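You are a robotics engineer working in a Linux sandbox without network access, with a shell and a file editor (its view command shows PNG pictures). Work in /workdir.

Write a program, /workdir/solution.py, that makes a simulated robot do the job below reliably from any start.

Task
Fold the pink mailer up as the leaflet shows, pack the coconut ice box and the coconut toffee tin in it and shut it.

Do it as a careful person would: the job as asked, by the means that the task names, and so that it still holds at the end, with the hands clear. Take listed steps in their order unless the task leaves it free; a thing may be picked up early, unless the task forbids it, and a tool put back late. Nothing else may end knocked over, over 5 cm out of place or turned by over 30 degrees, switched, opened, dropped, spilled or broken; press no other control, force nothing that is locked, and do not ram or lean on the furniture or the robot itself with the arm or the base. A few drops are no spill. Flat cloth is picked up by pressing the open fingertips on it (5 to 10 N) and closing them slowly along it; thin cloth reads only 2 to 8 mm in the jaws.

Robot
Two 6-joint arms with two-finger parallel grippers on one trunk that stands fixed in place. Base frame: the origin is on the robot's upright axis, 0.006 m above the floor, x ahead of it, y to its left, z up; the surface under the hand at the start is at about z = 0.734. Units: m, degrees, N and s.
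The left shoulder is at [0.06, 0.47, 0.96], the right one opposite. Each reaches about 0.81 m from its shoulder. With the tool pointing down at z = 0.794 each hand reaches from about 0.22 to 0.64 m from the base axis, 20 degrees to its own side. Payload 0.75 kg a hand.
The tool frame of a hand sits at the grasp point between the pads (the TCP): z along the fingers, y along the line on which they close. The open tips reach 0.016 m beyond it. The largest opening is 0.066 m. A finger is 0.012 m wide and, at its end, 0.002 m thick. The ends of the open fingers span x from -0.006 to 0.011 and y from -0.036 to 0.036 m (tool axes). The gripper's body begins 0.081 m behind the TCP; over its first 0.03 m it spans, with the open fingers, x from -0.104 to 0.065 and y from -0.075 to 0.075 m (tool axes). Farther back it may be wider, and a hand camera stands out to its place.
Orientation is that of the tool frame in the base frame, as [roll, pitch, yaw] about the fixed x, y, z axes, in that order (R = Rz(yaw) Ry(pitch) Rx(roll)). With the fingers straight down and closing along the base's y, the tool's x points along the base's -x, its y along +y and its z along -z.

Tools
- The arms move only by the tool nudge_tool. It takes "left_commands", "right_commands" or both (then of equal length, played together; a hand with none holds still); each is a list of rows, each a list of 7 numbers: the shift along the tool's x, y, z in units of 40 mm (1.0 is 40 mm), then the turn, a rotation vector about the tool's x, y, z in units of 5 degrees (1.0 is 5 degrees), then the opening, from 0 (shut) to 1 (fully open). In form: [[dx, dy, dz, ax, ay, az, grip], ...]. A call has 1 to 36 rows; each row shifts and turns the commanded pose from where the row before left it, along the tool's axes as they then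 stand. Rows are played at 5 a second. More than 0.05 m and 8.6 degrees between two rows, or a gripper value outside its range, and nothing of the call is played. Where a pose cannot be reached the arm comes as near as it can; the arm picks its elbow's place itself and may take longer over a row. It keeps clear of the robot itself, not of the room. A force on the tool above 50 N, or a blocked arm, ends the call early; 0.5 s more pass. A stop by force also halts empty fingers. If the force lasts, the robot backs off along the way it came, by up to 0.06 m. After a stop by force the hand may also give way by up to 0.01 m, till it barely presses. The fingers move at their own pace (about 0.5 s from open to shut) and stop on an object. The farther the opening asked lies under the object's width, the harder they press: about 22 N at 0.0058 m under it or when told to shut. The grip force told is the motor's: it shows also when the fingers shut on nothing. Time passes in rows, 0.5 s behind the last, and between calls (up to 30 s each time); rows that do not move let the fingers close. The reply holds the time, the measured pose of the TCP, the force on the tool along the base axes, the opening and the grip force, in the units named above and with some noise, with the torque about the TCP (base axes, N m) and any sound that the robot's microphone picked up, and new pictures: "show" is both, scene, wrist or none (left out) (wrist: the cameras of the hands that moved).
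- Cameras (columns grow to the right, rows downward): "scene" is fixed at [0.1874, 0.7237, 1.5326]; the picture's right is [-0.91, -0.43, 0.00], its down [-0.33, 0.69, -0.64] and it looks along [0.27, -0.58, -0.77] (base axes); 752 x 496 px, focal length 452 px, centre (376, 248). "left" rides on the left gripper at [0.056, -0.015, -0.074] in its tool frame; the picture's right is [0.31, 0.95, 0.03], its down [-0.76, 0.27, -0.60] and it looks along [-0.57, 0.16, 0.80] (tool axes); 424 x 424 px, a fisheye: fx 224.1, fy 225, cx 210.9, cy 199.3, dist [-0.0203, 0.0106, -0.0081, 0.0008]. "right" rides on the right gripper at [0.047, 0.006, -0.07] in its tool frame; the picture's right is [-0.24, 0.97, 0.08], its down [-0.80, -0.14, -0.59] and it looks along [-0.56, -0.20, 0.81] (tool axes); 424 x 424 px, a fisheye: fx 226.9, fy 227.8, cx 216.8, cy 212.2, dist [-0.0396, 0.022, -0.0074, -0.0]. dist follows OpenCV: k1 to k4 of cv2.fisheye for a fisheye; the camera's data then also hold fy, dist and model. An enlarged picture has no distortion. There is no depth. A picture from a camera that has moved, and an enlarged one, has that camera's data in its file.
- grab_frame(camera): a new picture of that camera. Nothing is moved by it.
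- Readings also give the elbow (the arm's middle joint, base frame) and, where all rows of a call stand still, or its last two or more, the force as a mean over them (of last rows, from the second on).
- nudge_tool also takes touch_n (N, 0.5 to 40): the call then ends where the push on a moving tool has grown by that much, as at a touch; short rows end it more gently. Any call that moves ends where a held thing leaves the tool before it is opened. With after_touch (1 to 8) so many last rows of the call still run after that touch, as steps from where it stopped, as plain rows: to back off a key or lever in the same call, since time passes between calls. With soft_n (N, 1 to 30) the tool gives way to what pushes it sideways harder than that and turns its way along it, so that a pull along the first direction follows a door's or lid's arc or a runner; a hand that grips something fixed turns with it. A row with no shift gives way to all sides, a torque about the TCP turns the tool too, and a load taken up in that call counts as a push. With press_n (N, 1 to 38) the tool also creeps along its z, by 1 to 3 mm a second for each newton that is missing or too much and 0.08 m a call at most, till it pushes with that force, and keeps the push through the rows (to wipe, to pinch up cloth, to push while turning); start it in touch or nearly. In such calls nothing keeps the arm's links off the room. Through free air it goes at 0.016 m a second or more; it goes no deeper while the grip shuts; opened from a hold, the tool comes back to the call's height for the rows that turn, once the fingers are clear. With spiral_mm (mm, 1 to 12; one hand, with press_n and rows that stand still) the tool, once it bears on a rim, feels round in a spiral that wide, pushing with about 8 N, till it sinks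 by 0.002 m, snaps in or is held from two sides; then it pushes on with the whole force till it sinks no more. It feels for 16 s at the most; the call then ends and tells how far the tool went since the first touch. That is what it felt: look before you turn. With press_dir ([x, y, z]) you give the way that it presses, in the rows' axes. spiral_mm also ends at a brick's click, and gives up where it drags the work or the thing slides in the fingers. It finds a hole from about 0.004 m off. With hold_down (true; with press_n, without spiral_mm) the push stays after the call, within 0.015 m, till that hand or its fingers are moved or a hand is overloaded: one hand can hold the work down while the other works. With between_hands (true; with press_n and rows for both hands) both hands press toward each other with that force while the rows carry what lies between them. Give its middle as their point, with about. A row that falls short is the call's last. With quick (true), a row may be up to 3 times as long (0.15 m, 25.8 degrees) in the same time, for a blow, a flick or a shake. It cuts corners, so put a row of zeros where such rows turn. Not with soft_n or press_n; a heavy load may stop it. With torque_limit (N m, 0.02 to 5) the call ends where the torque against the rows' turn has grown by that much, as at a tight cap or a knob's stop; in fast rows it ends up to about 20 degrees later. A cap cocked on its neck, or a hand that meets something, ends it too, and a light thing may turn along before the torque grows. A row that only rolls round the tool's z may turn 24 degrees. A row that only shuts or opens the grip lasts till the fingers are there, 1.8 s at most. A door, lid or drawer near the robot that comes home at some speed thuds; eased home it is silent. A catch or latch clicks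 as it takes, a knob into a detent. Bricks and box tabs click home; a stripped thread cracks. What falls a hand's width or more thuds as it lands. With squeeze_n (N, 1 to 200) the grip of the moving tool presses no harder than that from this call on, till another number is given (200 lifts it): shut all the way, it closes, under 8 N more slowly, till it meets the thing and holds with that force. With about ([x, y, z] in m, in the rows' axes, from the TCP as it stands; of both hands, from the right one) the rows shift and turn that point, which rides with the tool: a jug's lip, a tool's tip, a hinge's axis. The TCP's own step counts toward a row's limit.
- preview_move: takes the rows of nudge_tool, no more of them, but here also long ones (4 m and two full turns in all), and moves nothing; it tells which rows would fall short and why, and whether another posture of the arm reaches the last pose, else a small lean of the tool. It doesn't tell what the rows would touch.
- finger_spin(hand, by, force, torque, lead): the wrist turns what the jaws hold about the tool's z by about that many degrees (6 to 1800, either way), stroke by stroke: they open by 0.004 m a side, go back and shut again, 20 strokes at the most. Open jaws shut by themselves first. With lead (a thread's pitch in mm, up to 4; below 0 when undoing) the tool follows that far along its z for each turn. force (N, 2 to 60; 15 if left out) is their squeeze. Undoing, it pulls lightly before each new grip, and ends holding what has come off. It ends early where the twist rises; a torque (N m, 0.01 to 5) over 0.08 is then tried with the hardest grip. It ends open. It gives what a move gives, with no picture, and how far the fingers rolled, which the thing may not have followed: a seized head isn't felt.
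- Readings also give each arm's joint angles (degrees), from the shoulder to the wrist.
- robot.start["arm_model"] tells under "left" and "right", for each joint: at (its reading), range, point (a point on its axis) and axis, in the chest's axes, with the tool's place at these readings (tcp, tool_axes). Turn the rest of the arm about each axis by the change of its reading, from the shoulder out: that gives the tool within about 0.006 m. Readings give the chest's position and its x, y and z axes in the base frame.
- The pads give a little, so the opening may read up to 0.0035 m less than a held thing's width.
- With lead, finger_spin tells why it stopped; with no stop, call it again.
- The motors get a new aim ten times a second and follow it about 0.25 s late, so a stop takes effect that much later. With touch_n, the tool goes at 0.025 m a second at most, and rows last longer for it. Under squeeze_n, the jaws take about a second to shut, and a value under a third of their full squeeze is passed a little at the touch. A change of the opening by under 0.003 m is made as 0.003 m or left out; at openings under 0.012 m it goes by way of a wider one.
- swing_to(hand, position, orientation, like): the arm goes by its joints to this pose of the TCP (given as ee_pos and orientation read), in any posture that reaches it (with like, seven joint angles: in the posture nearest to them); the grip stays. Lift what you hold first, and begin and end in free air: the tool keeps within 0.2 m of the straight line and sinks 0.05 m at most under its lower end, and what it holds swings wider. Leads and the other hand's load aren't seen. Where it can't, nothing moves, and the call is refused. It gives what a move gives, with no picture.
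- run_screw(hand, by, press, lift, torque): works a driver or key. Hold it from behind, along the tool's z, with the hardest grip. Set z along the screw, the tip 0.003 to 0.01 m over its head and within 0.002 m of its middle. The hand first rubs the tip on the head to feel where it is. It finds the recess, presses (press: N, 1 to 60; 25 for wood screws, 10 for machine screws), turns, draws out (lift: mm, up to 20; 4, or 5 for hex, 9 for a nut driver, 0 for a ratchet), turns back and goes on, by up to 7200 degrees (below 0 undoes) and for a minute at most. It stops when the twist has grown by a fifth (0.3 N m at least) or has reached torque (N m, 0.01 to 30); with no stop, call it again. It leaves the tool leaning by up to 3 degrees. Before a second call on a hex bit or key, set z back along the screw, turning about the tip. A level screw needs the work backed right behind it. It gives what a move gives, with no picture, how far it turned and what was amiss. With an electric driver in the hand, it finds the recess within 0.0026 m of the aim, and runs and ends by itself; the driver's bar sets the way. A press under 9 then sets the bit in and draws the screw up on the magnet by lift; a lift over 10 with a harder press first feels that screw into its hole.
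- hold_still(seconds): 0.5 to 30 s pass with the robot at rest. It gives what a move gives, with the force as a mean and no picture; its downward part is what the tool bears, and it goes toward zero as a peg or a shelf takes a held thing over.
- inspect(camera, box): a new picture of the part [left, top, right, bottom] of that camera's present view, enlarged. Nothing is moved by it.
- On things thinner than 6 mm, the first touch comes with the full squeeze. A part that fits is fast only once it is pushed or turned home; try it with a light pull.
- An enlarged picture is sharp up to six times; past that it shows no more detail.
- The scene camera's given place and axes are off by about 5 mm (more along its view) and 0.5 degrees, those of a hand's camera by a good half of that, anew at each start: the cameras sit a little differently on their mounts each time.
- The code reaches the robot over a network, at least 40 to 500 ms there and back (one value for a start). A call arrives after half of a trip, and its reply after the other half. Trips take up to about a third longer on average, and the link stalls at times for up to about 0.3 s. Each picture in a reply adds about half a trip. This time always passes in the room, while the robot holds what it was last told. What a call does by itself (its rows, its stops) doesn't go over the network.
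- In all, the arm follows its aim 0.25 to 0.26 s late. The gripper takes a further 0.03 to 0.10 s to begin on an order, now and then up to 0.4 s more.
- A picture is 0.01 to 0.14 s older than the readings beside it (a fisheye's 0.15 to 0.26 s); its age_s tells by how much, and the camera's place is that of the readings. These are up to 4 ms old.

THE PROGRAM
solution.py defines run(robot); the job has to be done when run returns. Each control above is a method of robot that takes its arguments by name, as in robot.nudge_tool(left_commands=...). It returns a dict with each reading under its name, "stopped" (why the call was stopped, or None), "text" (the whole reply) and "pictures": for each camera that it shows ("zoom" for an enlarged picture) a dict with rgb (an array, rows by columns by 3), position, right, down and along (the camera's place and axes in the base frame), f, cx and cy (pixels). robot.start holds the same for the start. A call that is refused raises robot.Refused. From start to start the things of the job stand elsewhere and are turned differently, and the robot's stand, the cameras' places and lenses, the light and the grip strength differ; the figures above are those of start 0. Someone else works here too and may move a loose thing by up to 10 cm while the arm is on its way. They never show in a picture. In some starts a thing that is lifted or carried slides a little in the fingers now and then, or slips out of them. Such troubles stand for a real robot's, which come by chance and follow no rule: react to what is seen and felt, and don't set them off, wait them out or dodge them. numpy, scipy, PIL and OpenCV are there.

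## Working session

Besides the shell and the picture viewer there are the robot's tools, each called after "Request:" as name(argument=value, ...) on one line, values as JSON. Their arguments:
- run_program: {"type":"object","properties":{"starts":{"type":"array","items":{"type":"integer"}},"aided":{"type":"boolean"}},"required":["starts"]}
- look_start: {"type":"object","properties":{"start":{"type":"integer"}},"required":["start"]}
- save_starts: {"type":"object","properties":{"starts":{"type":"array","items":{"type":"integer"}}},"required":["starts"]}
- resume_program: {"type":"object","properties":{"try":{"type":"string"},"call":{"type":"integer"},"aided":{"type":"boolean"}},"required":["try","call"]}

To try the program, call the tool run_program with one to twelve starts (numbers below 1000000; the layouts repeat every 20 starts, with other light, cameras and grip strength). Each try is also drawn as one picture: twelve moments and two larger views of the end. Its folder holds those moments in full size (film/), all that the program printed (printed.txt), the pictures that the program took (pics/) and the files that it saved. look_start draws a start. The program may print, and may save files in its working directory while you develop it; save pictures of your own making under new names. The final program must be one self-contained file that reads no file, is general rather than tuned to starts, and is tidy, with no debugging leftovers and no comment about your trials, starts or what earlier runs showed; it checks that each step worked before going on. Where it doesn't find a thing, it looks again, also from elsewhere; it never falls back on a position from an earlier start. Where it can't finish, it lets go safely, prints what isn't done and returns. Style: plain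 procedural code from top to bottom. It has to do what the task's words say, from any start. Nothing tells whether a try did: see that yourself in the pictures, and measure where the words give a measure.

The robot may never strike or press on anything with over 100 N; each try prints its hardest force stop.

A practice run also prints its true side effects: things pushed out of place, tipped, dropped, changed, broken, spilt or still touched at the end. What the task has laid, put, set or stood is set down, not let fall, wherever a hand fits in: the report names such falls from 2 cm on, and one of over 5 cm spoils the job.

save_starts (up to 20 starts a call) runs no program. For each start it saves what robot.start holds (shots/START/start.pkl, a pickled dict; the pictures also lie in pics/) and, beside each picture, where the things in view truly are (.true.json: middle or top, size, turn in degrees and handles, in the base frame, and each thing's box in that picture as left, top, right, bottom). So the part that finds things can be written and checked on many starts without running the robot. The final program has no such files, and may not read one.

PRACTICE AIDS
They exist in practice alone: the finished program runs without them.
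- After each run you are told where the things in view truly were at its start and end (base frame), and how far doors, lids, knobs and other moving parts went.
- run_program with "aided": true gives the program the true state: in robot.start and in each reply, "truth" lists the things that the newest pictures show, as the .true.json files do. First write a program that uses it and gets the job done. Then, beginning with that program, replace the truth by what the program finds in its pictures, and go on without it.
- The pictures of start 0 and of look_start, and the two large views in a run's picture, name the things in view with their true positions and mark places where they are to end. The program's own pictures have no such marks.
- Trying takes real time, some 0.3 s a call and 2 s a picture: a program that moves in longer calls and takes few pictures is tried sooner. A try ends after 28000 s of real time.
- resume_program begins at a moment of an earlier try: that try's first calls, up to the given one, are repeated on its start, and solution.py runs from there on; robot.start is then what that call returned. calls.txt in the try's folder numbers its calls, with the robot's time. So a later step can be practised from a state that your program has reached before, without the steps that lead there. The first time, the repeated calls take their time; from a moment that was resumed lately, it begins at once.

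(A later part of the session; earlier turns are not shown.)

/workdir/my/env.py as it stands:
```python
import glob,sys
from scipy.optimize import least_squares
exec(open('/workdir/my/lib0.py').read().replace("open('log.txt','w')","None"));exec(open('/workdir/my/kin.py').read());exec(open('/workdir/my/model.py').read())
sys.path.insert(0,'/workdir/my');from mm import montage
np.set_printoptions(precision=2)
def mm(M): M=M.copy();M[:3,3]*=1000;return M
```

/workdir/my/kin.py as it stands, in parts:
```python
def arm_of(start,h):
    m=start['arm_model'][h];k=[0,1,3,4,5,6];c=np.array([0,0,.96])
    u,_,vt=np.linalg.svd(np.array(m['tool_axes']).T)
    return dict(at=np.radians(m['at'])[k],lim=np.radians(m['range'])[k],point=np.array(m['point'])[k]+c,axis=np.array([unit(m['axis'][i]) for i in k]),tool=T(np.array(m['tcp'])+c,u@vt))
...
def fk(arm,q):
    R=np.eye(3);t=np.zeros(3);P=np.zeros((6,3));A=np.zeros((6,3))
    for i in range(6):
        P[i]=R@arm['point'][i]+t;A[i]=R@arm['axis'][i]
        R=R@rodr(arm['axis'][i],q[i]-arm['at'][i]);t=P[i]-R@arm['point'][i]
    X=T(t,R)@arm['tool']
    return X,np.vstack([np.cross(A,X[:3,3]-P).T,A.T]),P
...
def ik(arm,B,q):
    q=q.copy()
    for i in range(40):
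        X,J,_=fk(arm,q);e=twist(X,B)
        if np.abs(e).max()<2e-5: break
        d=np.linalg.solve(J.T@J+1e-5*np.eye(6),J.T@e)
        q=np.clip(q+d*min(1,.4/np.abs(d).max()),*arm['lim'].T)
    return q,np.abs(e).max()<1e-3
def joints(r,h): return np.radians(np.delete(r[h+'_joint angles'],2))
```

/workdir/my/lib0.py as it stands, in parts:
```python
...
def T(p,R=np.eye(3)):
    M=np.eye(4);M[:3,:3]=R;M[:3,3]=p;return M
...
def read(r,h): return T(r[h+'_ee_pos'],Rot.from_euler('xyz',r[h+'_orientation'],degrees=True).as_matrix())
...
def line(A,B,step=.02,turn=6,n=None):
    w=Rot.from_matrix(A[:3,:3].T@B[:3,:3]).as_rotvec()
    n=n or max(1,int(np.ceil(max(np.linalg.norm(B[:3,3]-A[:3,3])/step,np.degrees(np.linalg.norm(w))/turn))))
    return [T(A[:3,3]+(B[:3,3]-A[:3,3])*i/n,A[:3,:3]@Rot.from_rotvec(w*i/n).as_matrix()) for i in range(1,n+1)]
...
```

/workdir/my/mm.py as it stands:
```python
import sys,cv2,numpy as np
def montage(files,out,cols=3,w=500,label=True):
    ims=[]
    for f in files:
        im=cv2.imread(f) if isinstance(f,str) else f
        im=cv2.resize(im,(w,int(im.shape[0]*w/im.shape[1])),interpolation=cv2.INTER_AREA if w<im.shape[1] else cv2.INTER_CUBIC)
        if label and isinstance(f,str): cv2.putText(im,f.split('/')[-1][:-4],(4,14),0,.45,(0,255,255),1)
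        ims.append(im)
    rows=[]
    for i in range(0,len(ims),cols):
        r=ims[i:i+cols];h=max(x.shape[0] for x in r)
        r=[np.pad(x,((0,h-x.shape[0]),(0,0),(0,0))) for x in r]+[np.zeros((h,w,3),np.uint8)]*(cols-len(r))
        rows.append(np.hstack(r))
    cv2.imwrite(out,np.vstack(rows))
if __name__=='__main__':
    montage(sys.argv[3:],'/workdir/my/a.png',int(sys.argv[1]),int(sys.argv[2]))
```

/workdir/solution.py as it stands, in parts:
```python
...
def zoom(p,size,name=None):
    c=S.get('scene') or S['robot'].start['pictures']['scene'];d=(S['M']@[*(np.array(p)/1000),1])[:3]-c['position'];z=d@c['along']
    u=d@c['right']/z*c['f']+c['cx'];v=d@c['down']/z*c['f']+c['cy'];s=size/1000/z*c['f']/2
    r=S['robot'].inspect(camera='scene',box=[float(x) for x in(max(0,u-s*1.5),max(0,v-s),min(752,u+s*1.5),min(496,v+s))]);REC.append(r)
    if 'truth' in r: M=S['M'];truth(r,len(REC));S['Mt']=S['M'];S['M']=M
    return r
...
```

```bash
cd /workdir
cat > my/id.py <<'E'
exec(open('my/env.py').read())
im=np.full((800,1500,3),255,np.uint8);row=0
for f in sorted(glob.glob('runs/005*/rec.pkl')):
  rec=pickle.load(open(f,'rb'))
  for h in('left','right'):
    arm=arm_of(rec[0],h);D=[]
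    for i,r in enumerate(rec):
        if r.get('tag')=='b' and h in r['pictures']:
            q=joints(r,h);qm,_=ik(arm,read(r,h),q);qc,ok=ik(arm,r['cmd'][h],q)
            qa=ik(arm,rec[i-1]['cmd'][h],q)[0]
            X,J,P=fk(arm,q)
            ms=[(P[1]*.3+P[2]*.7,.79,1),(P[2]*.4+P[4]*.6,.74,2),(X[:3,3]*.45+P[4]*.55,.95,4)]
            g=[sum(m*9.81*np.cross(c-P[j],[0,0,-1])@J[3:,j] for c,m,k in ms if k>=j) for j in range(6)]
            D.append((qc-qm,np.sign(qc-qa),np.linalg.inv(J),X[:3,3]-rec[0][h+'_ee_pos'],g,q))
    E,Sg,Ji,dp,G,Q=[np.array(x) for x in zip(*D)]
    def err(x):
        tw=np.hstack([x[:3]/1000+np.cross(np.radians(x[3:6]),dp),np.tile(np.radians(x[3:6]),(len(E),1))])
        return np.degrees(E+np.einsum('nij,nj->ni',Ji,tw))
    def res(x): return err(x)-Sg*(x[6:12]+x[18:24]*np.abs(G))-G*x[12:18]
    o=least_squares(lambda x:np.r_[res(x).ravel(),x[12:]*.05],np.zeros(24),loss='soft_l1',f_scale=.2)
    print(h,'D0',o.x[:6],'fric',o.x[6:12],'grav',o.x[13:17],'fric*g',o.x[19:23],'res',res(o.x).std(0))
    r=res(o.x);print(np.corrcoef(r.T)[1:3]); print(np.linalg.lstsq(Sg,r,rcond=None)[0].T[1:3])
    Jr=np.einsum('nij,nj->ni',np.linalg.inv(Ji),np.radians(r));print('cart',Jr.std(0)*[1000,1000,1000,57,57,57])
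    e=err(o.x)
    for j in range(6):
        x=G[:,j] if 0<j<5 else Q[:,j]
        cv2.line(im,(j*250,row*200+(100 if j!=1 else 30)),(j*250+240,row*200+(100 if j!=1 else 30)),(0,0,0))
        for a,b,s in zip((x-x.min())/np.ptp(x),e[:,j],Sg[:,j]): cv2.circle(im,(int(j*250+10+a*220),int(row*200+(100 if j!=1 else 30)-b*45)),3,(0,0,255) if s>0 else (255,0,0),-1)
    row+=1
cv2.imwrite('my/a.png',im)
E
python3 my/id.py
```

```text
left D0 [ 0.9  -0.36 10.58 -1.16 -0.82  0.12] fric [0.17 0.8  1.08 0.16 0.3  0.19] grav [-0.18 -0.12 -0.56 -0.29] fric*g [ 0.05 -0.21  0.18 -0.33] res [0.11 0.15 0.28 0.14 0.22 0.23]
[[-0.17  1.   -0.78 -0.11  0.52 -0.23]
 [ 0.2  -0.78  1.    0.1  -0.69  0.25]]
[[ 0.01  0.01 -0.02  0.    0.03 -0.04]
 [-0.04  0.01  0.01 -0.01 -0.03  0.05]]
cart [0.86 0.79 0.74 0.16 0.13 0.11]
right D0 [ 1.03  1.22  7.62  0.73 -1.09 -0.04] fric [0.12 0.26 0.9  0.17 0.32 0.23] grav [-0.17 -0.14 -0.64 -0.49] fric*g [ 0.11 -0.11  0.13 -0.08] res [0.09 0.16 0.27 0.19 0.21 0.23]
[[ 0.02  1.   -0.76 -0.27  0.5   0.1 ]
 [-0.19 -0.76  1.    0.49 -0.72 -0.37]]
[[ 0.01 -0.01  0.04 -0.06 -0.    0.03]
 [ 0.01  0.03 -0.02  0.07 -0.03 -0.  ]]
cart [0.77 0.78 0.93 0.15 0.13 0.14]
left D0 [-0.56 -0.12 13.69 -1.15 -0.87  0.09] fric [0.2  0.71 0.93 0.25 0.45 0.23] grav [-0.17 -0.07 -0.54 -0.11] fric*g [ 0.05 -0.16 -0.07 -0.47] res [0.12 0.2  0.31 0.18 0.19 0.23]
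[[-0.14  1.   -0.76  0.08  0.3  -0.13]
 [ 0.01 -0.76  1.   -0.06 -0.56 -0.07]]
[[ 0.    0.02  0.    0.    0.05 -0.02]
 [-0.05  0.02  0.01  0.05 -0.12 -0.03]]
cart [0.86 0.93 1.27 0.19 0.12 0.12]
right D0 [-0.14  0.48  4.91  0.08 -0.87 -0.  ] fric [0.15 0.33 0.78 0.16 0.26 0.18] grav [-0.18 -0.07 -0.43 -0.04] fric*g [ 0.11 -0.09  0.23  0.1 ] res [0.1  0.19 0.32 0.15 0.23 0.21]
[[ 0.22  1.   -0.82 -0.21  0.69  0.15]
 [-0.2  -0.82  1.    0.1  -0.8  -0.04]]
[[ 0.03  0.    0.   -0.02 -0.03  0.03]
 [-0.07 -0.08 -0.03  0.05  0.02 -0.03]]
cart [0.66 0.84 0.92 0.18 0.12 0.13]
```

View /workdir/my/a.png

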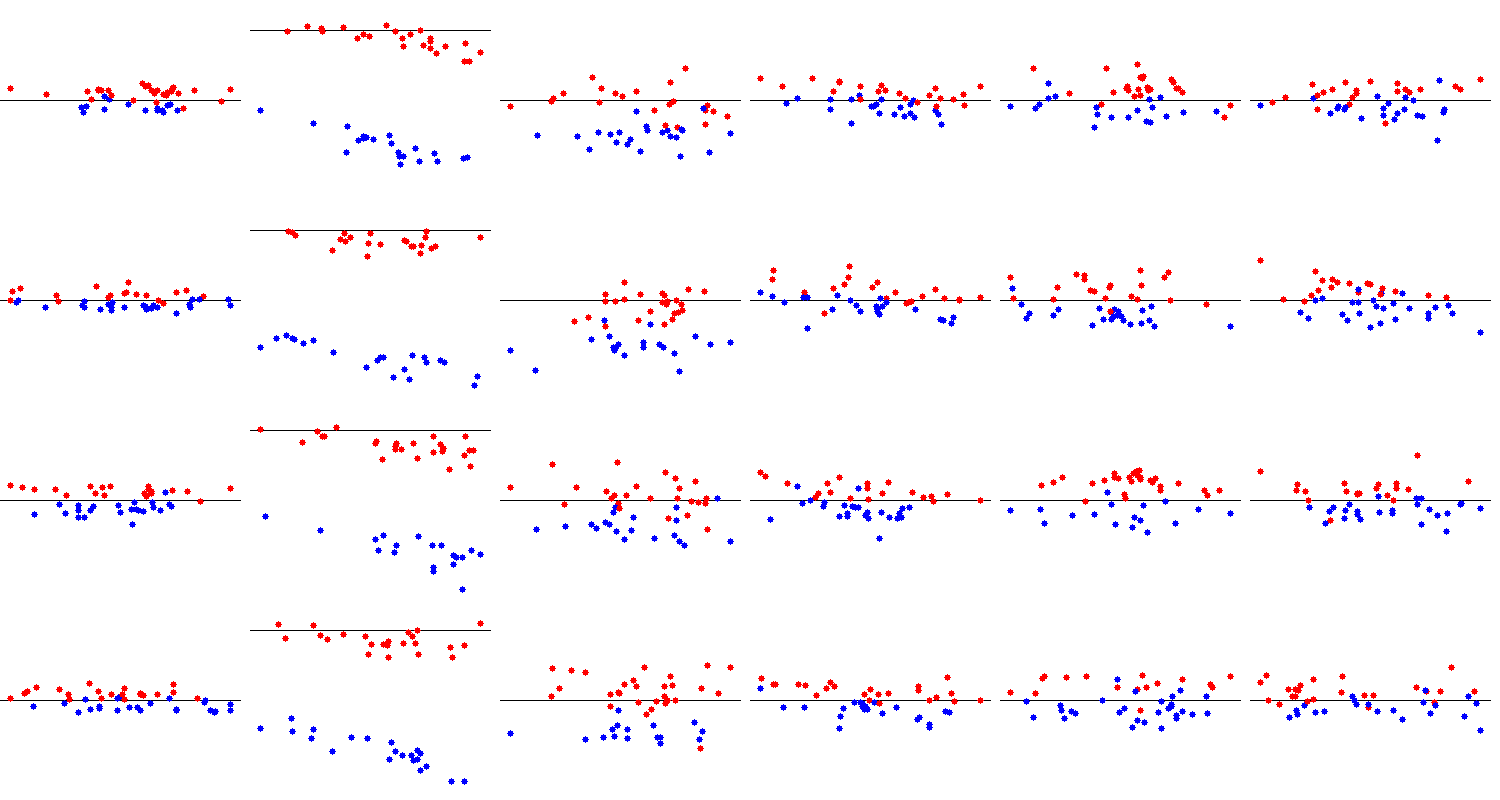

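```bash
cd /workdir && mkdir -p src && cat > src/10_geometry.py <<'E'
import cv2
import numpy as np
from scipy.optimize import least_squares
from scipy.spatial.transform import Rotation

# ---------------------------------------------------------------- geometry (mm, degrees)

RAD = np.pi / 180
inv = np.linalg.inv
norm = np.linalg.norm


def sin(a):
    return np.sin(a * RAD)


def cos(a):
    return np.cos(a * RAD)


def unit(v):
    v = np.asarray(v, float)
    return v / np.maximum(norm(v, axis=-1, keepdims=True), 1e-12)


def skew(a):
    return np.array([[0, -a[2], a[1]], [a[2], 0, -a[0]], [-a[1], a[0], 0]])


def rot(axis, angle):
    k = skew(axis)
    return np.eye(3) + sin(angle) * k + (1 - cos(angle)) * k @ k


def rot_z(angle):
    return rot((0, 0, 1), angle)


def pose(p, r=np.eye(3)):
    m = np.eye(4)
    m[:3, :3], m[:3, 3] = r, p
    return m


def offset(x):
    """The pose for a shift x[:3] and a rotation vector x[3:]."""
    return pose(x[:3], rot(unit(x[3:6]), norm(x[3:6])))


def twist(a, b):
    """Shift and rotation vector that lead from pose a to pose b."""
    return np.r_[b[:3, 3] - a[:3, 3], Rotation.from_matrix(b[:3, :3] @ a[:3, :3].T).as_rotvec() / RAD]


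def apply(m, points):
    return np.asarray(points, float) @ m[:3, :3].T + m[:3, 3]


def level_pose(x):
    """The pose for x, y, z and a turn about the upright."""
    return pose(x[:3], rot_z(x[3]))


def heading(m):
    return np.arctan2(m[1, 0], m[0, 0]) / RAD


def squared_up(columns):
    u, _, vt = np.linalg.svd(np.column_stack(columns))
    return u @ vt


def lean(toward, tilt, jaws):
    """Tool axes: the jaws close along azimuth `jaws`, then the wrist leans toward azimuth `toward`."""
    down = rot_z(jaws - 90) @ np.diag([-1.0, 1, -1])
    return rot((-sin(toward), cos(toward), 0), tilt) @ down


E
cat > src/20_arms.py <<'E'
# ---------------------------------------------------------------- the arms

HANDS = ('left', 'right')
TIP = 16.0          # the fingertips lie this far beyond the TCP
JAW = 66.0          # widest opening
PARK = np.array([8.0, -15, 115, 0, 78, 8])
FRICTION = np.array([0.16, 0.55, 0.42, 0.2, 0.32, 0.21])     # lag of each joint behind its aim
FRICTION_PER_LOAD = np.array([0, 0.075, 0, 0, 0, 0])
SAG_PER_LOAD = np.array([0, -0.175, -0.10, -0.54, -0.2, 0])

arms = {}
world = {}


def make_arm(start, hand):
    m, six = start['arm_model'][hand], [0, 1, 3, 4, 5, 6]
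    chest = 1000 * np.array(start['chest position'])
    return dict(at=np.array(m['at'])[six], limits=np.array(m['range'])[six],
                point=1000 * np.array(m['point'])[six] + chest, axis=unit(np.array(m['axis'])[six]),
                tool=pose(1000 * np.array(m['tcp']) + chest, squared_up(m['tool_axes'])),
                zero=np.zeros(6), play=0.15, mount=np.zeros(6), way=np.zeros(6), slack=np.zeros(6),
                friction=FRICTION.copy(), bias=np.zeros(6), lags=[], views=[], gap=JAW)


def forward(arm, q):
    """Tool pose, Jacobian and joint places for the joint angles q."""
    r, t = np.eye(3), np.zeros(3)
    points, axes = np.zeros((6, 3)), np.zeros((6, 3))
    for i in range(6):
        points[i], axes[i] = r @ arm['point'][i] + t, r @ arm['axis'][i]
        r = r @ rot(arm['axis'][i], q[i] - arm['at'][i])
        t = points[i] - r @ arm['point'][i]
    tool = pose(t, r) @ arm['tool']
    return tool, np.vstack([np.cross(axes, tool[:3, 3] - points).T * RAD, axes.T]), points


def inverse(arm, goal, q):
    """Joint angles near q for the tool pose; the fingertips' place counts more than their lean."""
    q, weight = q.copy(), np.array([1, 1, 1, 0.3, 0.3, 0.3])
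    low, high = arm['limits'][:, 0] + 6, arm['limits'][:, 1] - 5
    low[2] = 16
    reach = pose((0, 0, TIP))
    for _ in range(25):
        tool, jac, _ = forward(arm, q)
        miss = twist(tool @ reach, goal @ reach)
        jac[:3] -= skew(tool[:3, 2] * TIP) @ jac[3:] * RAD
        jac *= weight[:, None]
        for _ in range(2):
            step = np.linalg.solve(jac.T @ jac + 0.002 * np.eye(6), jac.T @ (miss * weight))
            jac[:, ((q <= low) & (step < 0)) | ((q >= high) & (step > 0))] = 0
        if np.abs(step).max() < 0.01:
            break
        q = np.clip(q + step * min(1, 20 / np.abs(step).max()), low, high)
    return q, miss


def gravity_load(arm, q):
    tool, jac, p = forward(arm, q)
    masses = ((0.3 * p[1] + 0.7 * p[2], 7.7, 1), (0.4 * p[2] + 0.6 * p[4], 7.3, 2),
              (0.45 * tool[:3, 3] + 0.55 * p[4], 9.3, 4))
    return sum(weight / 1000 * (np.cross(at - p, (0, 0, -1)) * jac[3:].T).sum(1) * (np.arange(6) <= last)
               for at, weight, last in masses)


def lag(arm, q, way):
    """How far the aim has to lead each joint to keep it moving that way."""
    load = gravity_load(arm, q)
    return way * (arm['friction'] + FRICTION_PER_LOAD * np.abs(load)) + SAG_PER_LOAD * load + arm['bias']


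def read_pose(reply, hand):
    return pose(1000 * np.array(reply[hand + '_ee_pos']),
                Rotation.from_euler('xyz', reply[hand + '_orientation'], degrees=True).as_matrix())


def take_readings(reply):
    world['reply'] = reply
    for hand, arm in arms.items():
        q = np.delete(reply[hand + '_joint angles'], 2)
        tool, jac, _ = forward(arm, q)
        arm['read_tool'] = read_pose(reply, hand)
        q += np.linalg.solve(jac.T @ jac + 4 * np.eye(6), jac.T @ twist(tool, arm['read_tool']))
        arm['read'] = q
        arm['width'] = 1000 * reply[hand + '_gripper_width']


def true_joints(arm):
    return arm['read'] + arm['zero'] - arm['play'] * arm['slack']


def true_tool(hand):
    return forward(arms[hand], true_joints(arms[hand]))[0]


def swing(hand, q):
    """Swing to a posture; this also makes the robot's aim known."""
    arm = arms[hand]
    arm['aim'] = forward(arm, q)[0]
    arm['way'] = arm['slack'] = np.sign(q - arm['read'])
    angles = Rotation.from_matrix(arm['aim'][:3, :3]).as_euler('xyz', degrees=True)
    take_readings(world['robot'].swing_to(hand=hand, position=(arm['aim'][:3, 3] / 1000).tolist(),
                                          orientation=angles.tolist(), like=np.insert(q, 2, 0).tolist()))
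    arm['q'] = true_joints(arm)


def row_between(a, b, gap):
    step = twist(np.eye(4), inv(a) @ b)
    return [*(step[:3] / 40).tolist(), *(step[3:] / 5).tolist(), float(np.clip(gap / JAW, 0, 1))]


def play(paths, **options):
    """Run the hands together through lists of (true joint angles, jaw gap), one entry a row."""
    plan = []
    state = {hand: {key: arms[hand][key] for key in ('q', 'way', 'slack', 'aim', 'gap')} for hand in paths}
    for i in range(max(len(path) for path in paths.values())):
        before, state, parts = state, {}, 1
        for hand, path in paths.items():
            arm, old = arms[hand], before[hand]
            q, gap = path[min(i, len(path) - 1)]
            way = np.clip(old['way'] + (q - old['q']) / 0.04, -1, 1)
            read = q - arm['zero'] + arm['play'] * way
            aim = forward(arm, read + lag(arm, read, way))[0]
            state[hand] = dict(q=q, way=way, slack=way, aim=aim, gap=gap)
            step = twist(old['aim'], aim)
            parts = max(parts, int(norm(step[:3]) / 49) + 1, int(norm(step[3:]) / 8.5) + 1)
        for k in range(1, parts):
            plan.append({hand: dict(state[hand], aim=blend(before[hand]['aim'], state[hand]['aim'], k / parts))
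                         for hand in paths})
        plan.append(state)
    for chunk in np.array_split(plan, (len(plan) + 35) // 36):
        rows = {hand + '_commands': [] for hand in paths}
        for state in chunk:
            for hand in paths:
                rows[hand + '_commands'].append(row_between(arms[hand]['aim'], state[hand]['aim'], state[hand]['gap']))
                arms[hand].update(state[hand])
        reply = world['robot'].nudge_tool(**rows, **options)
        take_readings(reply)
        if reply['stopped']:
            for hand in paths:
                arms[hand].update(aim=arms[hand]['read_tool'], q=true_joints(arms[hand]))
            return False
    return True


def blend(a, b, share):
    step = twist(a, b) * share
    return pose(a[:3, 3] + step[:3], offset(step)[:3, :3] @ a[:3, :3])


def joint_path(arm, start, end, gap, step=40):
    """Rows for a straight line in joint space that slows down at its end."""
    tools = [forward(arm, start + (end - start) * k / 6)[0] for k in range(7)]
    moves = np.array([twist(a, b) for a, b in zip(tools, tools[1:])])
    n = max(norm(moves[:, :3], axis=1).sum() / step, norm(moves[:, 3:], axis=1).sum() / 7.5,
            np.abs(end - start).max() / 11)
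    n = int(n) + 1
    shares = np.cumsum([1] * n + [0.4]) / (n + 0.4)
    return [(start + (end - start) * share, gap) for share in shares]


def learn_lag(hand):
    """After a move through free air, refine the model of friction and sag."""
    arm = arms[hand]
    wanted = arm['q'] - arm['zero'] + arm['play'] * arm['way']
    arm['lags'].append((arm['way'], wanted - arm['read'] + arm['bias'] + arm['way'] * (arm['friction'] - FRICTION),
                        forward(arm, wanted)[1] / np.array([0.8, 0.8, 0.8, 0.15, 0.15, 0.15])[:, None]))
    a = np.vstack([jac @ np.hstack([np.eye(6), np.diag(way)]) for way, _, jac in arm['lags']])
    b = np.hstack([jac @ miss for _, miss, jac in arm['lags']])
    x = np.linalg.solve(a.T @ a + np.diag([4] * 6 + [60] * 6), a.T @ b)
    arm['bias'], arm['friction'] = x[:6], FRICTION + x[6:]


E
cat > src/30_mailer.py <<'E'
# ---------------------------------------------------------------- the mailer
# Its frame lies under the middle of its floor: u runs toward the lid, v to the left, z up.

BOARD = 3.0
SIDES = {'left': 1, 'right': -1}


def mirrored(half):
    return half + [(u, -v) for u, v in half[::-1]]


def make_panels():
    """name: (parent, point on the crease, axis of the fold, clockwise outline on the flat blank)"""
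    panels = {
        'floor': (None, (0, 0), (1, 0), mirrored([(-56.5, 83.3), (56.5, 83.3)])),
        'front': ('floor', (-56.5, 0), (0, 1),
                  mirrored([(-109.5, 2), (-112.5, 7.5), (-120, 11), (-120, 80), (-56.5, 80)])),
        'back': ('floor', (56.5, 0), (0, -1), mirrored([(56.5, 80), (119.7, 80)])),
        'lid': ('back', (119.7, 0), (0, -1), mirrored([(119.7, 72.5), (229.7, 72.5)])),
        'tuck': ('lid', (229.7, 0), (0, -1),
                 mirrored([(229.7, 67.5), (268, 67.5), (277, 64.5), (283.5, 58), (286.5, 49)]))}
    ear = [(59.5, 80), (59.5, 129), (64, 132.5), (102, 132.5), (116, 107), (118, 80)]
    inner = [(19, 214.3), (22, 217.7), (37.5, 217.7), (40.5, 214.3), (51.5, 214.3), (53.5, 153.3)]
    wing = [(121.5, 72.5), (127, 88), (137, 102), (151, 115), (168.5, 126.5), (203.5, 126.5), (222.5, 72.5)]
    for side, s in SIDES.items():
        for name, parent, crease, outline in (
                ('front ear', 'front', 80, [(-u, v) for u, v in ear[::-1]]),
                ('back ear', 'back', 80, ear),
                ('outer', 'floor', 83.3,
                 [(-56.5, 83.3), (-57.8, 90), (-57.8, 146.5), (57.8, 146.5), (57.8, 90), (56.5, 83.3)]),
                ('top', side + ' outer', 146.5, [(-54, 146.5), (-54, 153.3), (54, 153.3), (54, 146.5)]),
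                ('inner', side + ' top', 153.3, [(-u, v) for u, v in inner[::-1]] + inner),
                ('wing', 'lid', 72.5, wing)):
            panels[side + ' ' + name] = (parent, (0, s * crease), (s, 0), [(u, s * v) for u, v in outline][::s])
    return panels


PANELS = make_panels()


def panel_poses(folds):
    """For each panel, the pose that takes it from the flat blank to where these folds put it."""
    poses = {}
    for name, (parent, point, axis, _) in PANELS.items():
        r, pivot = rot((*axis, 0), folds.get(name, 0)), np.array([*point, BOARD / 2])
        poses[name] = poses.get(parent, np.eye(4)) @ pose(pivot - r @ pivot, r)
    return poses


def make_rim(step=5):
    """Points along the cut edges of the blank: panel, place, direction along the edge."""
    names, points, along = [], [], []
    for name, (_, _, _, outline) in PANELS.items():
        for a, b in zip(np.array(outline), np.roll(outline, -1, 0)):
            d, count = unit(b - a), int(norm(b - a) // step)
            for i in range(count):
                p = a + (b - a) * (i + 0.5) / count
                beyond = (p[0] - 4 * d[1], p[1] + 4 * d[0])
                if all(cv2.pointPolygonTest(np.float32(other[3]), beyond, True) < -1 for other in PANELS.values()):
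                    names.append(name)
                    points.append((*p, BOARD))
                    along.append((*d, 0))
    return np.array(names), np.array(points), np.array(along)


RIM_PANEL, RIM_POINT, RIM_ALONG = make_rim()


E
cat > src/40_vision.py <<'E'
# ---------------------------------------------------------------- pictures

def told_camera(picture):
    return pose(1000 * np.array(picture['position']), squared_up([picture[k] for k in ('right', 'down', 'along')]))


def project(picture, points):
    """Pixels of points given in the camera's axes."""
    centre = [picture['cx'], picture['cy']]
    if 'dist' not in picture:
        return points[..., :2] / np.maximum(points[..., 2:], 1) * picture['f'] + centre
    r = norm(points[..., :2], axis=-1, keepdims=True) + 1e-9
    angle = np.arctan2(r, points[..., 2:])
    bent = angle * np.polyval([*picture['dist'][::-1], 1], np.minimum(angle, 1.3) ** 2)
    return points[..., :2] / r * bent * [picture['f'], picture['fy']] + centre


def pinkness(picture):
    if 'pink' not in picture:
        f = cv2.GaussianBlur(picture['rgb'].astype(np.float32), (0, 0), 0.8) + 8
        picture['pink'] = np.log(f[..., 0] ** 0.6 * f[..., 2] / f[..., 1] ** 1.6)
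        picture['bright'] = f.max(2) - 8
    return picture['pink'], picture['bright']


def sample(image, pixels):
    return cv2.remap(image, np.float32(pixels[..., 0]), np.float32(pixels[..., 1]), cv2.INTER_LINEAR)


def pink_edges(picture, pixels, normals, reach):
    """Along each normal, where pink ends: the distances, and which of them were found."""
    pink, bright = pinkness(picture)
    steps = np.arange(-reach - 3, reach + 3.01, 0.5)
    lines = pixels[:, None] + steps[None, :, None] * normals[:, None]
    kernel = np.r_[-6:7] * np.exp(-np.r_[-6:7] ** 2 / 12)
    drop = -cv2.filter2D(sample(pink, lines), -1, kernel[None] / kernel[7:].sum())[:, 6:-6]
    lit = cv2.erode(sample(bright, lines), np.ones((1, 13)))[:, 6:-6] > 0.4 * np.percentile(bright, 75)
    i, best = np.arange(len(pixels)), np.argmax(drop * lit, 1)
    k = np.clip(best, 1, drop.shape[1] - 2)
    before, peak, after = drop[i, k - 1], drop[i, k], drop[i, k + 1]
    found = (peak > 0.08) & lit[i, k] & (k == best) & (peak >= before) & (peak >= after)
    return steps[6:-6][k] + 0.25 * (before - after) / np.minimum(before + after - 2 * peak, -1e-6), found


def fit_flat_blank(picture, seen):
    """Refine the flat blank's pose in the camera's axes; also the fit's normal matrix and inlier count."""
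    for reach in (30, 20, 12, 8, 5, 4):
        pixels = project(picture, apply(seen, RIM_POINT))
        normals = unit(project(picture, apply(seen, RIM_POINT + RIM_ALONG)) - pixels)[:, ::-1] * (1, -1)
        distance, found = pink_edges(picture, pixels, normals, reach)
        if found.sum() < 30:
            return seen, np.eye(6), 0
        edges, normals = (pixels + distance[:, None] * normals)[found], normals[found]
        points = apply(seen, RIM_POINT[found])
        fit = least_squares(lambda x: ((project(picture, apply(offset(x), points)) - edges) * normals).sum(1),
                            np.zeros(6), loss='cauchy', f_scale=max(reach / 6, 0.5), x_scale='jac', max_nfev=20)
        seen = offset(fit.x) @ seen
    return seen, fit.jac.T @ fit.jac, int((np.abs(fit.fun) < 1).sum())


def hand_picture(hand):
    """A picture from a hand's camera, with that camera's true pose."""
    arm = arms[hand]
    picture = world['robot'].grab_frame(camera=hand)['pictures'][hand]
    picture['pose'] = true_tool(hand) @ arm['camera'] @ offset(arm['mount'])
    return picture


# ---------------------------------------------------------------- calibration

def solve_calibration():
    """Joint zeros, play and camera mounts that make all views agree on where the blank lay."""
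    places = sorted({view['place'] for arm in arms.values() for view in arm['views']})
    spread = np.array([1.2, 0.7, 0.8, 2.5, 1.5, 1.5, 2.5, 2.5, 4, 0.25, 0.25, 0.25, 0.06])
    usual = np.r_[np.zeros(12), 0.17]

    def misfit(x):
        out = []
        for k, arm in enumerate(arms.values()):
            y = x[13 * k:13 * k + 13]
            out.append((y - usual) / spread)
            for view in arm['views']:
                blank = level_pose(x[26 + 4 * places.index(view['place']):])
                camera = forward(arm, view['read'] + y[:6] - y[12] * view['slack'])[0] @ arm['camera'] @ offset(y[6:12])
                out.append(view['weight'] @ twist(np.eye(4), inv(camera) @ blank @ inv(view['seen'])))
        out.append((x[28::4] - x[28]) / 0.05)
        return np.hstack(out)

    x = np.hstack([np.r_[arm['zero'], arm['mount'], arm['play']] for arm in arms.values()]
                  + [np.r_[world['places'][k][:3, 3], heading(world['places'][k])] for k in places])
    fit = least_squares(misfit, x, loss='soft_l1', f_scale=2.5, x_scale='jac', max_nfev=12)
    for k, arm in enumerate(arms.values()):
        y = fit.x[13 * k:13 * k + 13]
        arm['q'] = arm['q'] + y[:6] - arm['zero'] - (y[12] - arm['play']) * arm['way']
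        arm.update(zero=y[:6], mount=y[6:12], play=y[12])
    for k, place in enumerate(places):
        world['places'][place] = level_pose(fit.x[26 + 4 * k:])
    world['mailer'] = world['places'][-1]
    return fit


def calibration_view(hand):
    """Add the present view of the flat blank to the calibration; False if it shows too little."""
    arm = arms[hand]
    picture = hand_picture(hand)
    seen, normal_matrix, count = fit_flat_blank(picture, inv(picture['pose']) @ world['mailer'])
    if count < 100:
        return False
    doubt = inv(normal_matrix) * 0.6 ** 2 + np.diag([0.4, 0.4, 0.4, 0.08, 0.08, 0.08]) ** 2
    arm['views'].append(dict(read=arm['read'], slack=arm['slack'], seen=seen, place=len(world['places']) - 1,
                             weight=np.linalg.cholesky(inv(doubt)).T))
    return True


E
cat > src/50_moves.py <<'E'
# ---------------------------------------------------------------- moves in the mailer's frame

def at(point, axes, gap=0.0, finger=0):
    """A waypoint: the tips' middle, or the inner edge of one fingertip (+1, -1), at a point of the mailer."""
    return pose(np.asarray(point, float) - axes @ (0, finger * gap / 2, TIP), axes), gap


def posture(hand, waypoint, near=None):
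    """Joint angles for a waypoint, with the wrist bent the usual way."""
    arm, goal = arms[hand], world['mailer'] @ waypoint[0]
    seeds = [np.array([45.0, 30, 95, roll, 50, spin]) for roll in (0, 80, -80) for spin in (0, 110, -110)]
    found = [inverse(arm, goal, seed) for seed in (seeds if near is None else [near])]
    return min(found, key=lambda f: norm(f[1]) + 0.002 * abs(f[0][3]) + 0.5 * (f[0][4] < 0))


def line_path(hand, waypoints, step, turn=6.0, start=None):
    """Rows along straight lines of the fingertips through the waypoints."""
    arm, reach = arms[hand], pose((0, 0, TIP))
    q, gap = start or (arm['q'], arm['gap'])
    here, rows = forward(arm, q)[0] @ reach, []
    for tool, end_gap in waypoints:
        there = world['mailer'] @ tool @ reach
        move = twist(here, there)
        n = int(max(norm(move[:3]) / step, norm(move[3:]) / turn, abs(end_gap - gap) / 22) - 1e-3) + 1
        for k in range(1, n + 1):
            new = inverse(arm, blend(here, there, k / n) @ inv(reach), q)[0]
            parts = int(np.abs(new - q).max() / 11) + 1
            rows += [(q + (new - q) * j / parts, gap + (end_gap - gap) * k / n) for j in range(1, parts + 1)]
            q = new
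        here, gap = there, end_gap
    return rows


def move(hand, *waypoints, step=15.0, **options):
    return play({hand: line_path(hand, waypoints, step)}, **options)


def travel(**goals):
    """Move hands through free air, by their joints, to waypoints or joint angles."""
    paths = {}
    for hand, goal in goals.items():
        arm = arms[hand]
        q, gap = (posture(hand, goal)[0], goal[1]) if isinstance(goal, tuple) else (goal, arm['gap'])
        paths[hand] = joint_path(arm, arm['q'], q, gap)
    done = play(paths)
    if done:
        for hand in goals:
            learn_lag(hand)
    return done


def start_up(robot):
    world.update(robot=robot, folds={})
    for hand in HANDS:
        arms[hand] = make_arm(robot.start, hand)
        arms[hand]['camera'] = inv(read_pose(robot.start, hand)) @ told_camera(robot.start['pictures'][hand])
    world['scene'] = robot.start['pictures']['scene']
    take_readings(robot.start)
    for hand in HANDS:
        swing(hand, PARK)


E
cat > src/dev.py <<'E'
# ======== dev only
import pickle, time, copy, glob, types, traceback, os
np.set_printoptions(precision=1,suppress=True,linewidth=220)
DEV=dict(n=0,tag='',tr={},log=None)
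def log(*a):
    if DEV['log'] is None: print(*a)
    else: print(*a,file=DEV['log'],flush=True)
NAMES={'front wall':'front','back wall':'back','tuck flap':'tuck','lid':'lid'}
for _s in SIDES: NAMES.update({_s+' outer wall':_s+' outer',_s+' inner wall':_s+' inner',_s+' wall top':_s+' top',_s+' lid wing':_s+' wing',_s+' front ear':_s+' front ear',_s+' back ear':_s+' back ear'})
def short(n): return n if ' ' not in n else ''.join(w[0] for w in n.split()).upper()
def fmt(f): return ' '.join(f'{short(k)}={f[k]:.0f}' for k in PANELS if k in f and abs(f[k])>.4)
def note_truth(r):
    if 'truth' not in r: return
    t={x['name'].replace('pink mailer ',''):x for x in r['truth']};DEV['things']=t
    f={NAMES[k]:v['now'] for k,v in t.items() if k in NAMES};DEV['tr'].update(f);m=t.get('pink mailer')
    if m: DEV['M']=pose(1000*np.array(m['centre'])-[0,0,1.5],rot_z(m['yaw']+90))
    s=f"{m and (m['centre'],m['yaw']+90,m['tilt'])} {fmt(f)}"
    if s!=DEV.get('last'): log('      T',DEV['n'],s)
    DEV['last']=s
def tipat(hand,finger=0,plan=False):
    a=arms[hand];X=forward(a,a['q'])[0] if plan else true_tool(hand)
    return apply(inv(world['mailer'])@X,(0,finger*a['width']/2,TIP))
def wrap(robot):
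    DEV['log']=open('log.txt','w');os.makedirs('st',exist_ok=True)
    def mk(name):
        def f(**k):
            pickle.dump((arms,{a:b for a,b in world.items() if a not in('robot','scene')},{a:b for a,b in world.get('scene',{}).items() if np.size(b)<20},DEV['tr'],DEV.get('M')),open(f"st/{DEV['n']}.pkl",'wb'))
            r=getattr(robot,name)(**k);DEV['n']+=1
            if name in('grab_frame','inspect'):
                note_truth(r)
            return r
        return f
    return types.SimpleNamespace(start=robot.start,Refused=robot.Refused,**{n:mk(n) for n in('nudge_tool','swing_to','grab_frame','inspect','hold_still','preview_move')})
def resume(robot,run,n):
    r=wrap(robot);d=glob.glob(f'/workdir/runs/{run}*')[0]
    a,w,sc,DEV['tr'],DEV['M']=pickle.load(open(f'{d}/st/{n}.pkl','rb'));arms.update(a);world.update(w,robot=r,scene=sc);DEV['n']=n
    return r
_play=play
def play(paths,**o):
    ok=_play(paths,**o);r=world['reply']
    extra=[l for l in r['text'].split('\n') if not l.startswith(('left_','right_','clock','chest','left joints','right joints','stops so far'))]
    if DEV.get('quiet') and ok and not extra: return ok
    for h in paths:
        if 'mailer' in world: log(DEV['n'],f"{r['clock']:.0f}s",DEV['tag'],h[0],tipat(h,plan=True),'err',tipat(h)-tipat(h,plan=True),'F',(world['mailer'][:3,:3].T@r[h+'_contact_force']).round().astype(int),f"w{arms[h]['width']:.1f}",arms[h]['read'].round().astype(int),str(extra)[:230] if extra else '')
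    return ok
def shot(p=(0,0,30),size=260):
    c=world['scene'];X=apply(inv(told_camera(c))@world['mailer'],p);u,v=project(c,X);s=size/X[2]*c['f']/2
    return world['robot'].inspect(camera='scene',box=[float(x) for x in(max(0,u-s*1.5),max(0,v-s),min(752,u+s*1.5),min(496,v+s))])['pictures']['zoom']
def tag(t): DEV['tag']=t
E
cat > src/x1.py <<'E'
CAL={'left':[((20,40,120),(90,10,90)),((60,20,70),(170,35,60)),((0,70,60),(20,35,130)),((40,0,70),(-80,30,20)),((0,-20,130),(120,25,-10)),((30,60,60),(-140,25,150)),((20,20,60),(100,30,90))]}
CAL['right']=[((u,-v,z),(-a,t,180-j)) for (u,v,z),(a,t,j) in CAL['left']]
def calibrate():
    for h in HANDS:
        for p,o in CAL[h]:
            travel(**{h:at(p,lean(*o),JAW)});log(calibration_view(h))
        travel(**{h:PARK})
    fit=solve_calibration()
    for a in arms.values(): log(np.round(a['zero'],2).tolist(),a['mount'],a['play'],a['bias'].round(2).tolist(),a['friction'].round(2).tolist())
    log(world['mailer'][:3,3],heading(world['mailer']),fit.fun.std())
def run(robot):
    robot=wrap(robot);start_up(robot);note_truth(robot.start);world['mailer']=DEV['M'];world['places']=[DEV['M']]
    calibrate()
    R=lean(-100,35,90)
    travel(right=at((0,-60,40),R));move('right',at((0,-60,6),R),step=8);move('right',at((0,-60,-8),R),step=4)
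    for name,R,gap,fing,u,v in [('open15',lean(90,15,90),JAW,1,-82,132.5),('open45',lean(90,50,90),JAW,1,82,132.5),('shut30',lean(90,30,90),0,0,0,214.3)]:
        tag(name)
        travel(left=at((u,v+15,40),R,gap,fing))
        for z in (5,1,-1): move('left',at((u,v+10,z),R,gap,fing),step=8)
        for d in (3,-2,-6): move('left',at((u,v+d,0),R,gap,fing),step=3)
        hand_picture('left')
        for d,z in ((-6,4),(-7,10),(-10,20)):
            move('left',at((u,v+d,z),R,gap,fing),step=2);hand_picture('left')
        move('left',at((u,v+15,20),R,gap,fing));hand_picture('left')
        move('left',at((u,v+15,60),R,gap,fing))
E
cat > b.sh <<'E'
#!/bin/bash
# build a dev solution from src/[0-9]*.py + dev + experiment files
cd /workdir; cat src/[0-9]*.py src/dev.py $(for x in "$@"; do echo src/$x.py; done) > solution.py; python3 -m py_compile solution.py
E
chmod +x b.sh; ./b.sh x1
```

```text
(no output)
```

Request:
run_program(starts=[18], aided=true)

```text
start 18: the program ran to its end; ended at 124 s after 86 calls; force stops 0; side effects: gift is still touched; picture: runs/006_start18/film.png
truly, at the start (base frame, m): pink mailer middle [0.323, 0.063, 0.733], turned -85.0 degrees; coconut ice box middle [0.456, -0.249, 0.745], turned -77.0 degrees; pink mailer inside top [0.327, 0.063, 0.734], turned -85.0 degrees; coconut toffee tin middle [0.392, -0.268, 0.745], turned -129.0 degrees; black sweets tray middle [0.434, -0.258, 0.737], turned -94.0 degrees; pink mailer back wall middle [0.411, 0.071, 0.733], turned to -0.0 degrees (shut 90.0, open 0.0); pink mailer left outer wall middle [0.312, 0.177, 0.733], turned to -0.0 degrees (shut 90.0, open 0.0); pink mailer left back ear middle [0.399, 0.175, 0.733], turned to 0.0 degrees (shut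 90.0, open 0.0); pink mailer front wall middle [0.236, 0.054, 0.733], turned to 0.0 degrees (shut 90.0, open 0.0); pink mailer left wall top middle [0.309, 0.212, 0.733], turned to 0.0 degrees (shut 90.0, open 0.0); pink mailer left front ear middle [0.227, 0.159, 0.733], turned to -0.0 degrees (shut 90.0, open 0.0); pink mailer left inner wall middle [0.306, 0.246, 0.733], turned to 0.0 degrees (shut 90.0, open 0.0); pink mailer right inner wall middle [0.34, -0.121, 0.733], turned to 0.0 degrees (shut 90.0, open 0.0); pink mailer right outer wall middle [0.334, -0.052, 0.733], turned to -0.0 degrees (shut 90.0, open 0.0); pink mailer right back ear middle [0.419, -0.034, 0.733], turned to 0.0 degrees (shut 90.0, open 0.0); pink mailer lid middle [0.497, 0.079, 0.733], turned to -0.0 degrees (shut 90.0, open 0.0)
truly, at the end (base frame, m): pink mailer middle [0.323, 0.063, 0.733], turned -85.0 degrees; coconut ice box middle [0.456, -0.249, 0.745], turned -77.0 degrees; pink mailer inside top [0.327, 0.063, 0.734], turned -85.0 degrees; coconut toffee tin middle [0.392, -0.268, 0.745], turned -129.0 degrees; pink mailer right outer wall middle [0.334, -0.051, 0.733], turned to 0.0 degrees (shut 90.0, open 0.0); pink mailer right wall top middle [0.338, -0.086, 0.733], turned to -0.0 degrees (shut 90.0, open 0.0); pink mailer left inner wall middle [0.306, 0.246, 0.733], turned to 0.0 degrees (shut 90.0, open 0.0); pink mailer right back ear middle [0.42, -0.033, 0.733], turned to 0.0 degrees (shut 90.0, open 0.0); pink mailer right front ear middle [0.247, -0.05, 0.733], turned to 0.0 degrees (shut 90.0, open 0.0); pink mailer front wall middle [0.236, 0.055, 0.733], turned to 0.0 degrees (shut 90.0, open 0.0); pink mailer back wall middle [0.411, 0.071, 0.733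], turned to 0.0 degrees (shut 90.0, open 0.0); pink mailer left wall top middle [0.309, 0.212, 0.733], turned to -0.0 degrees (shut 90.0, open 0.0); pink mailer right inner wall middle [0.341, -0.12, 0.733], turned to -0.0 degrees (shut 90.0, open 0.0); pink mailer left outer wall middle [0.312, 0.177, 0.733], turned to -0.0 degrees (shut 90.0, open 0.0); pink mailer left back ear middle [0.399, 0.176, 0.733], turned to -0.0 degrees (shut 90.0, open 0.0); pink mailer right lid wing middle [0.506, -0.015, 0.733], turned to 0.0 degrees (shut 90.0, open 0.0)
truly, parts that move: pink mailer back wall turns from 90 (shut) to 0 (open) degrees: -0 at the start, -0 to -0 on the way, 0 at the end; pink mailer left outer wall turns from 90 (shut) to 0 (open) degrees: -0 at the start, -0 to -0 on the way, -0 at the end; pink mailer left back ear turns from 90 (shut) to 0 (open) degrees: 0 at the start, 0 to 0 on the way, -0 at the end; pink mailer front wall turns from 90 (shut) to 0 (open) degrees: 0 at the start, 0 to 0 on the way, 0 at the end; pink mailer left wall top turns from 90 (shut) to 0 (open) degrees: 0 at the start, 0 to 0 on the way, -0 at the end; pink mailer left front ear turns from 90 (shut) to 0 (open) degrees: -0 at the start, -0 to -0 on the way, -0 at the end; pink mailer left inner wall turns from 90 (shut) to 0 (open) degrees: 0 at the start, 0 to 0 on the way, 0 at the end; pink mailer right inner wall turns from 90 (shut) to 0 (open) degrees: 0 at the start, 0 to 0 on the way, -0 at the end
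```

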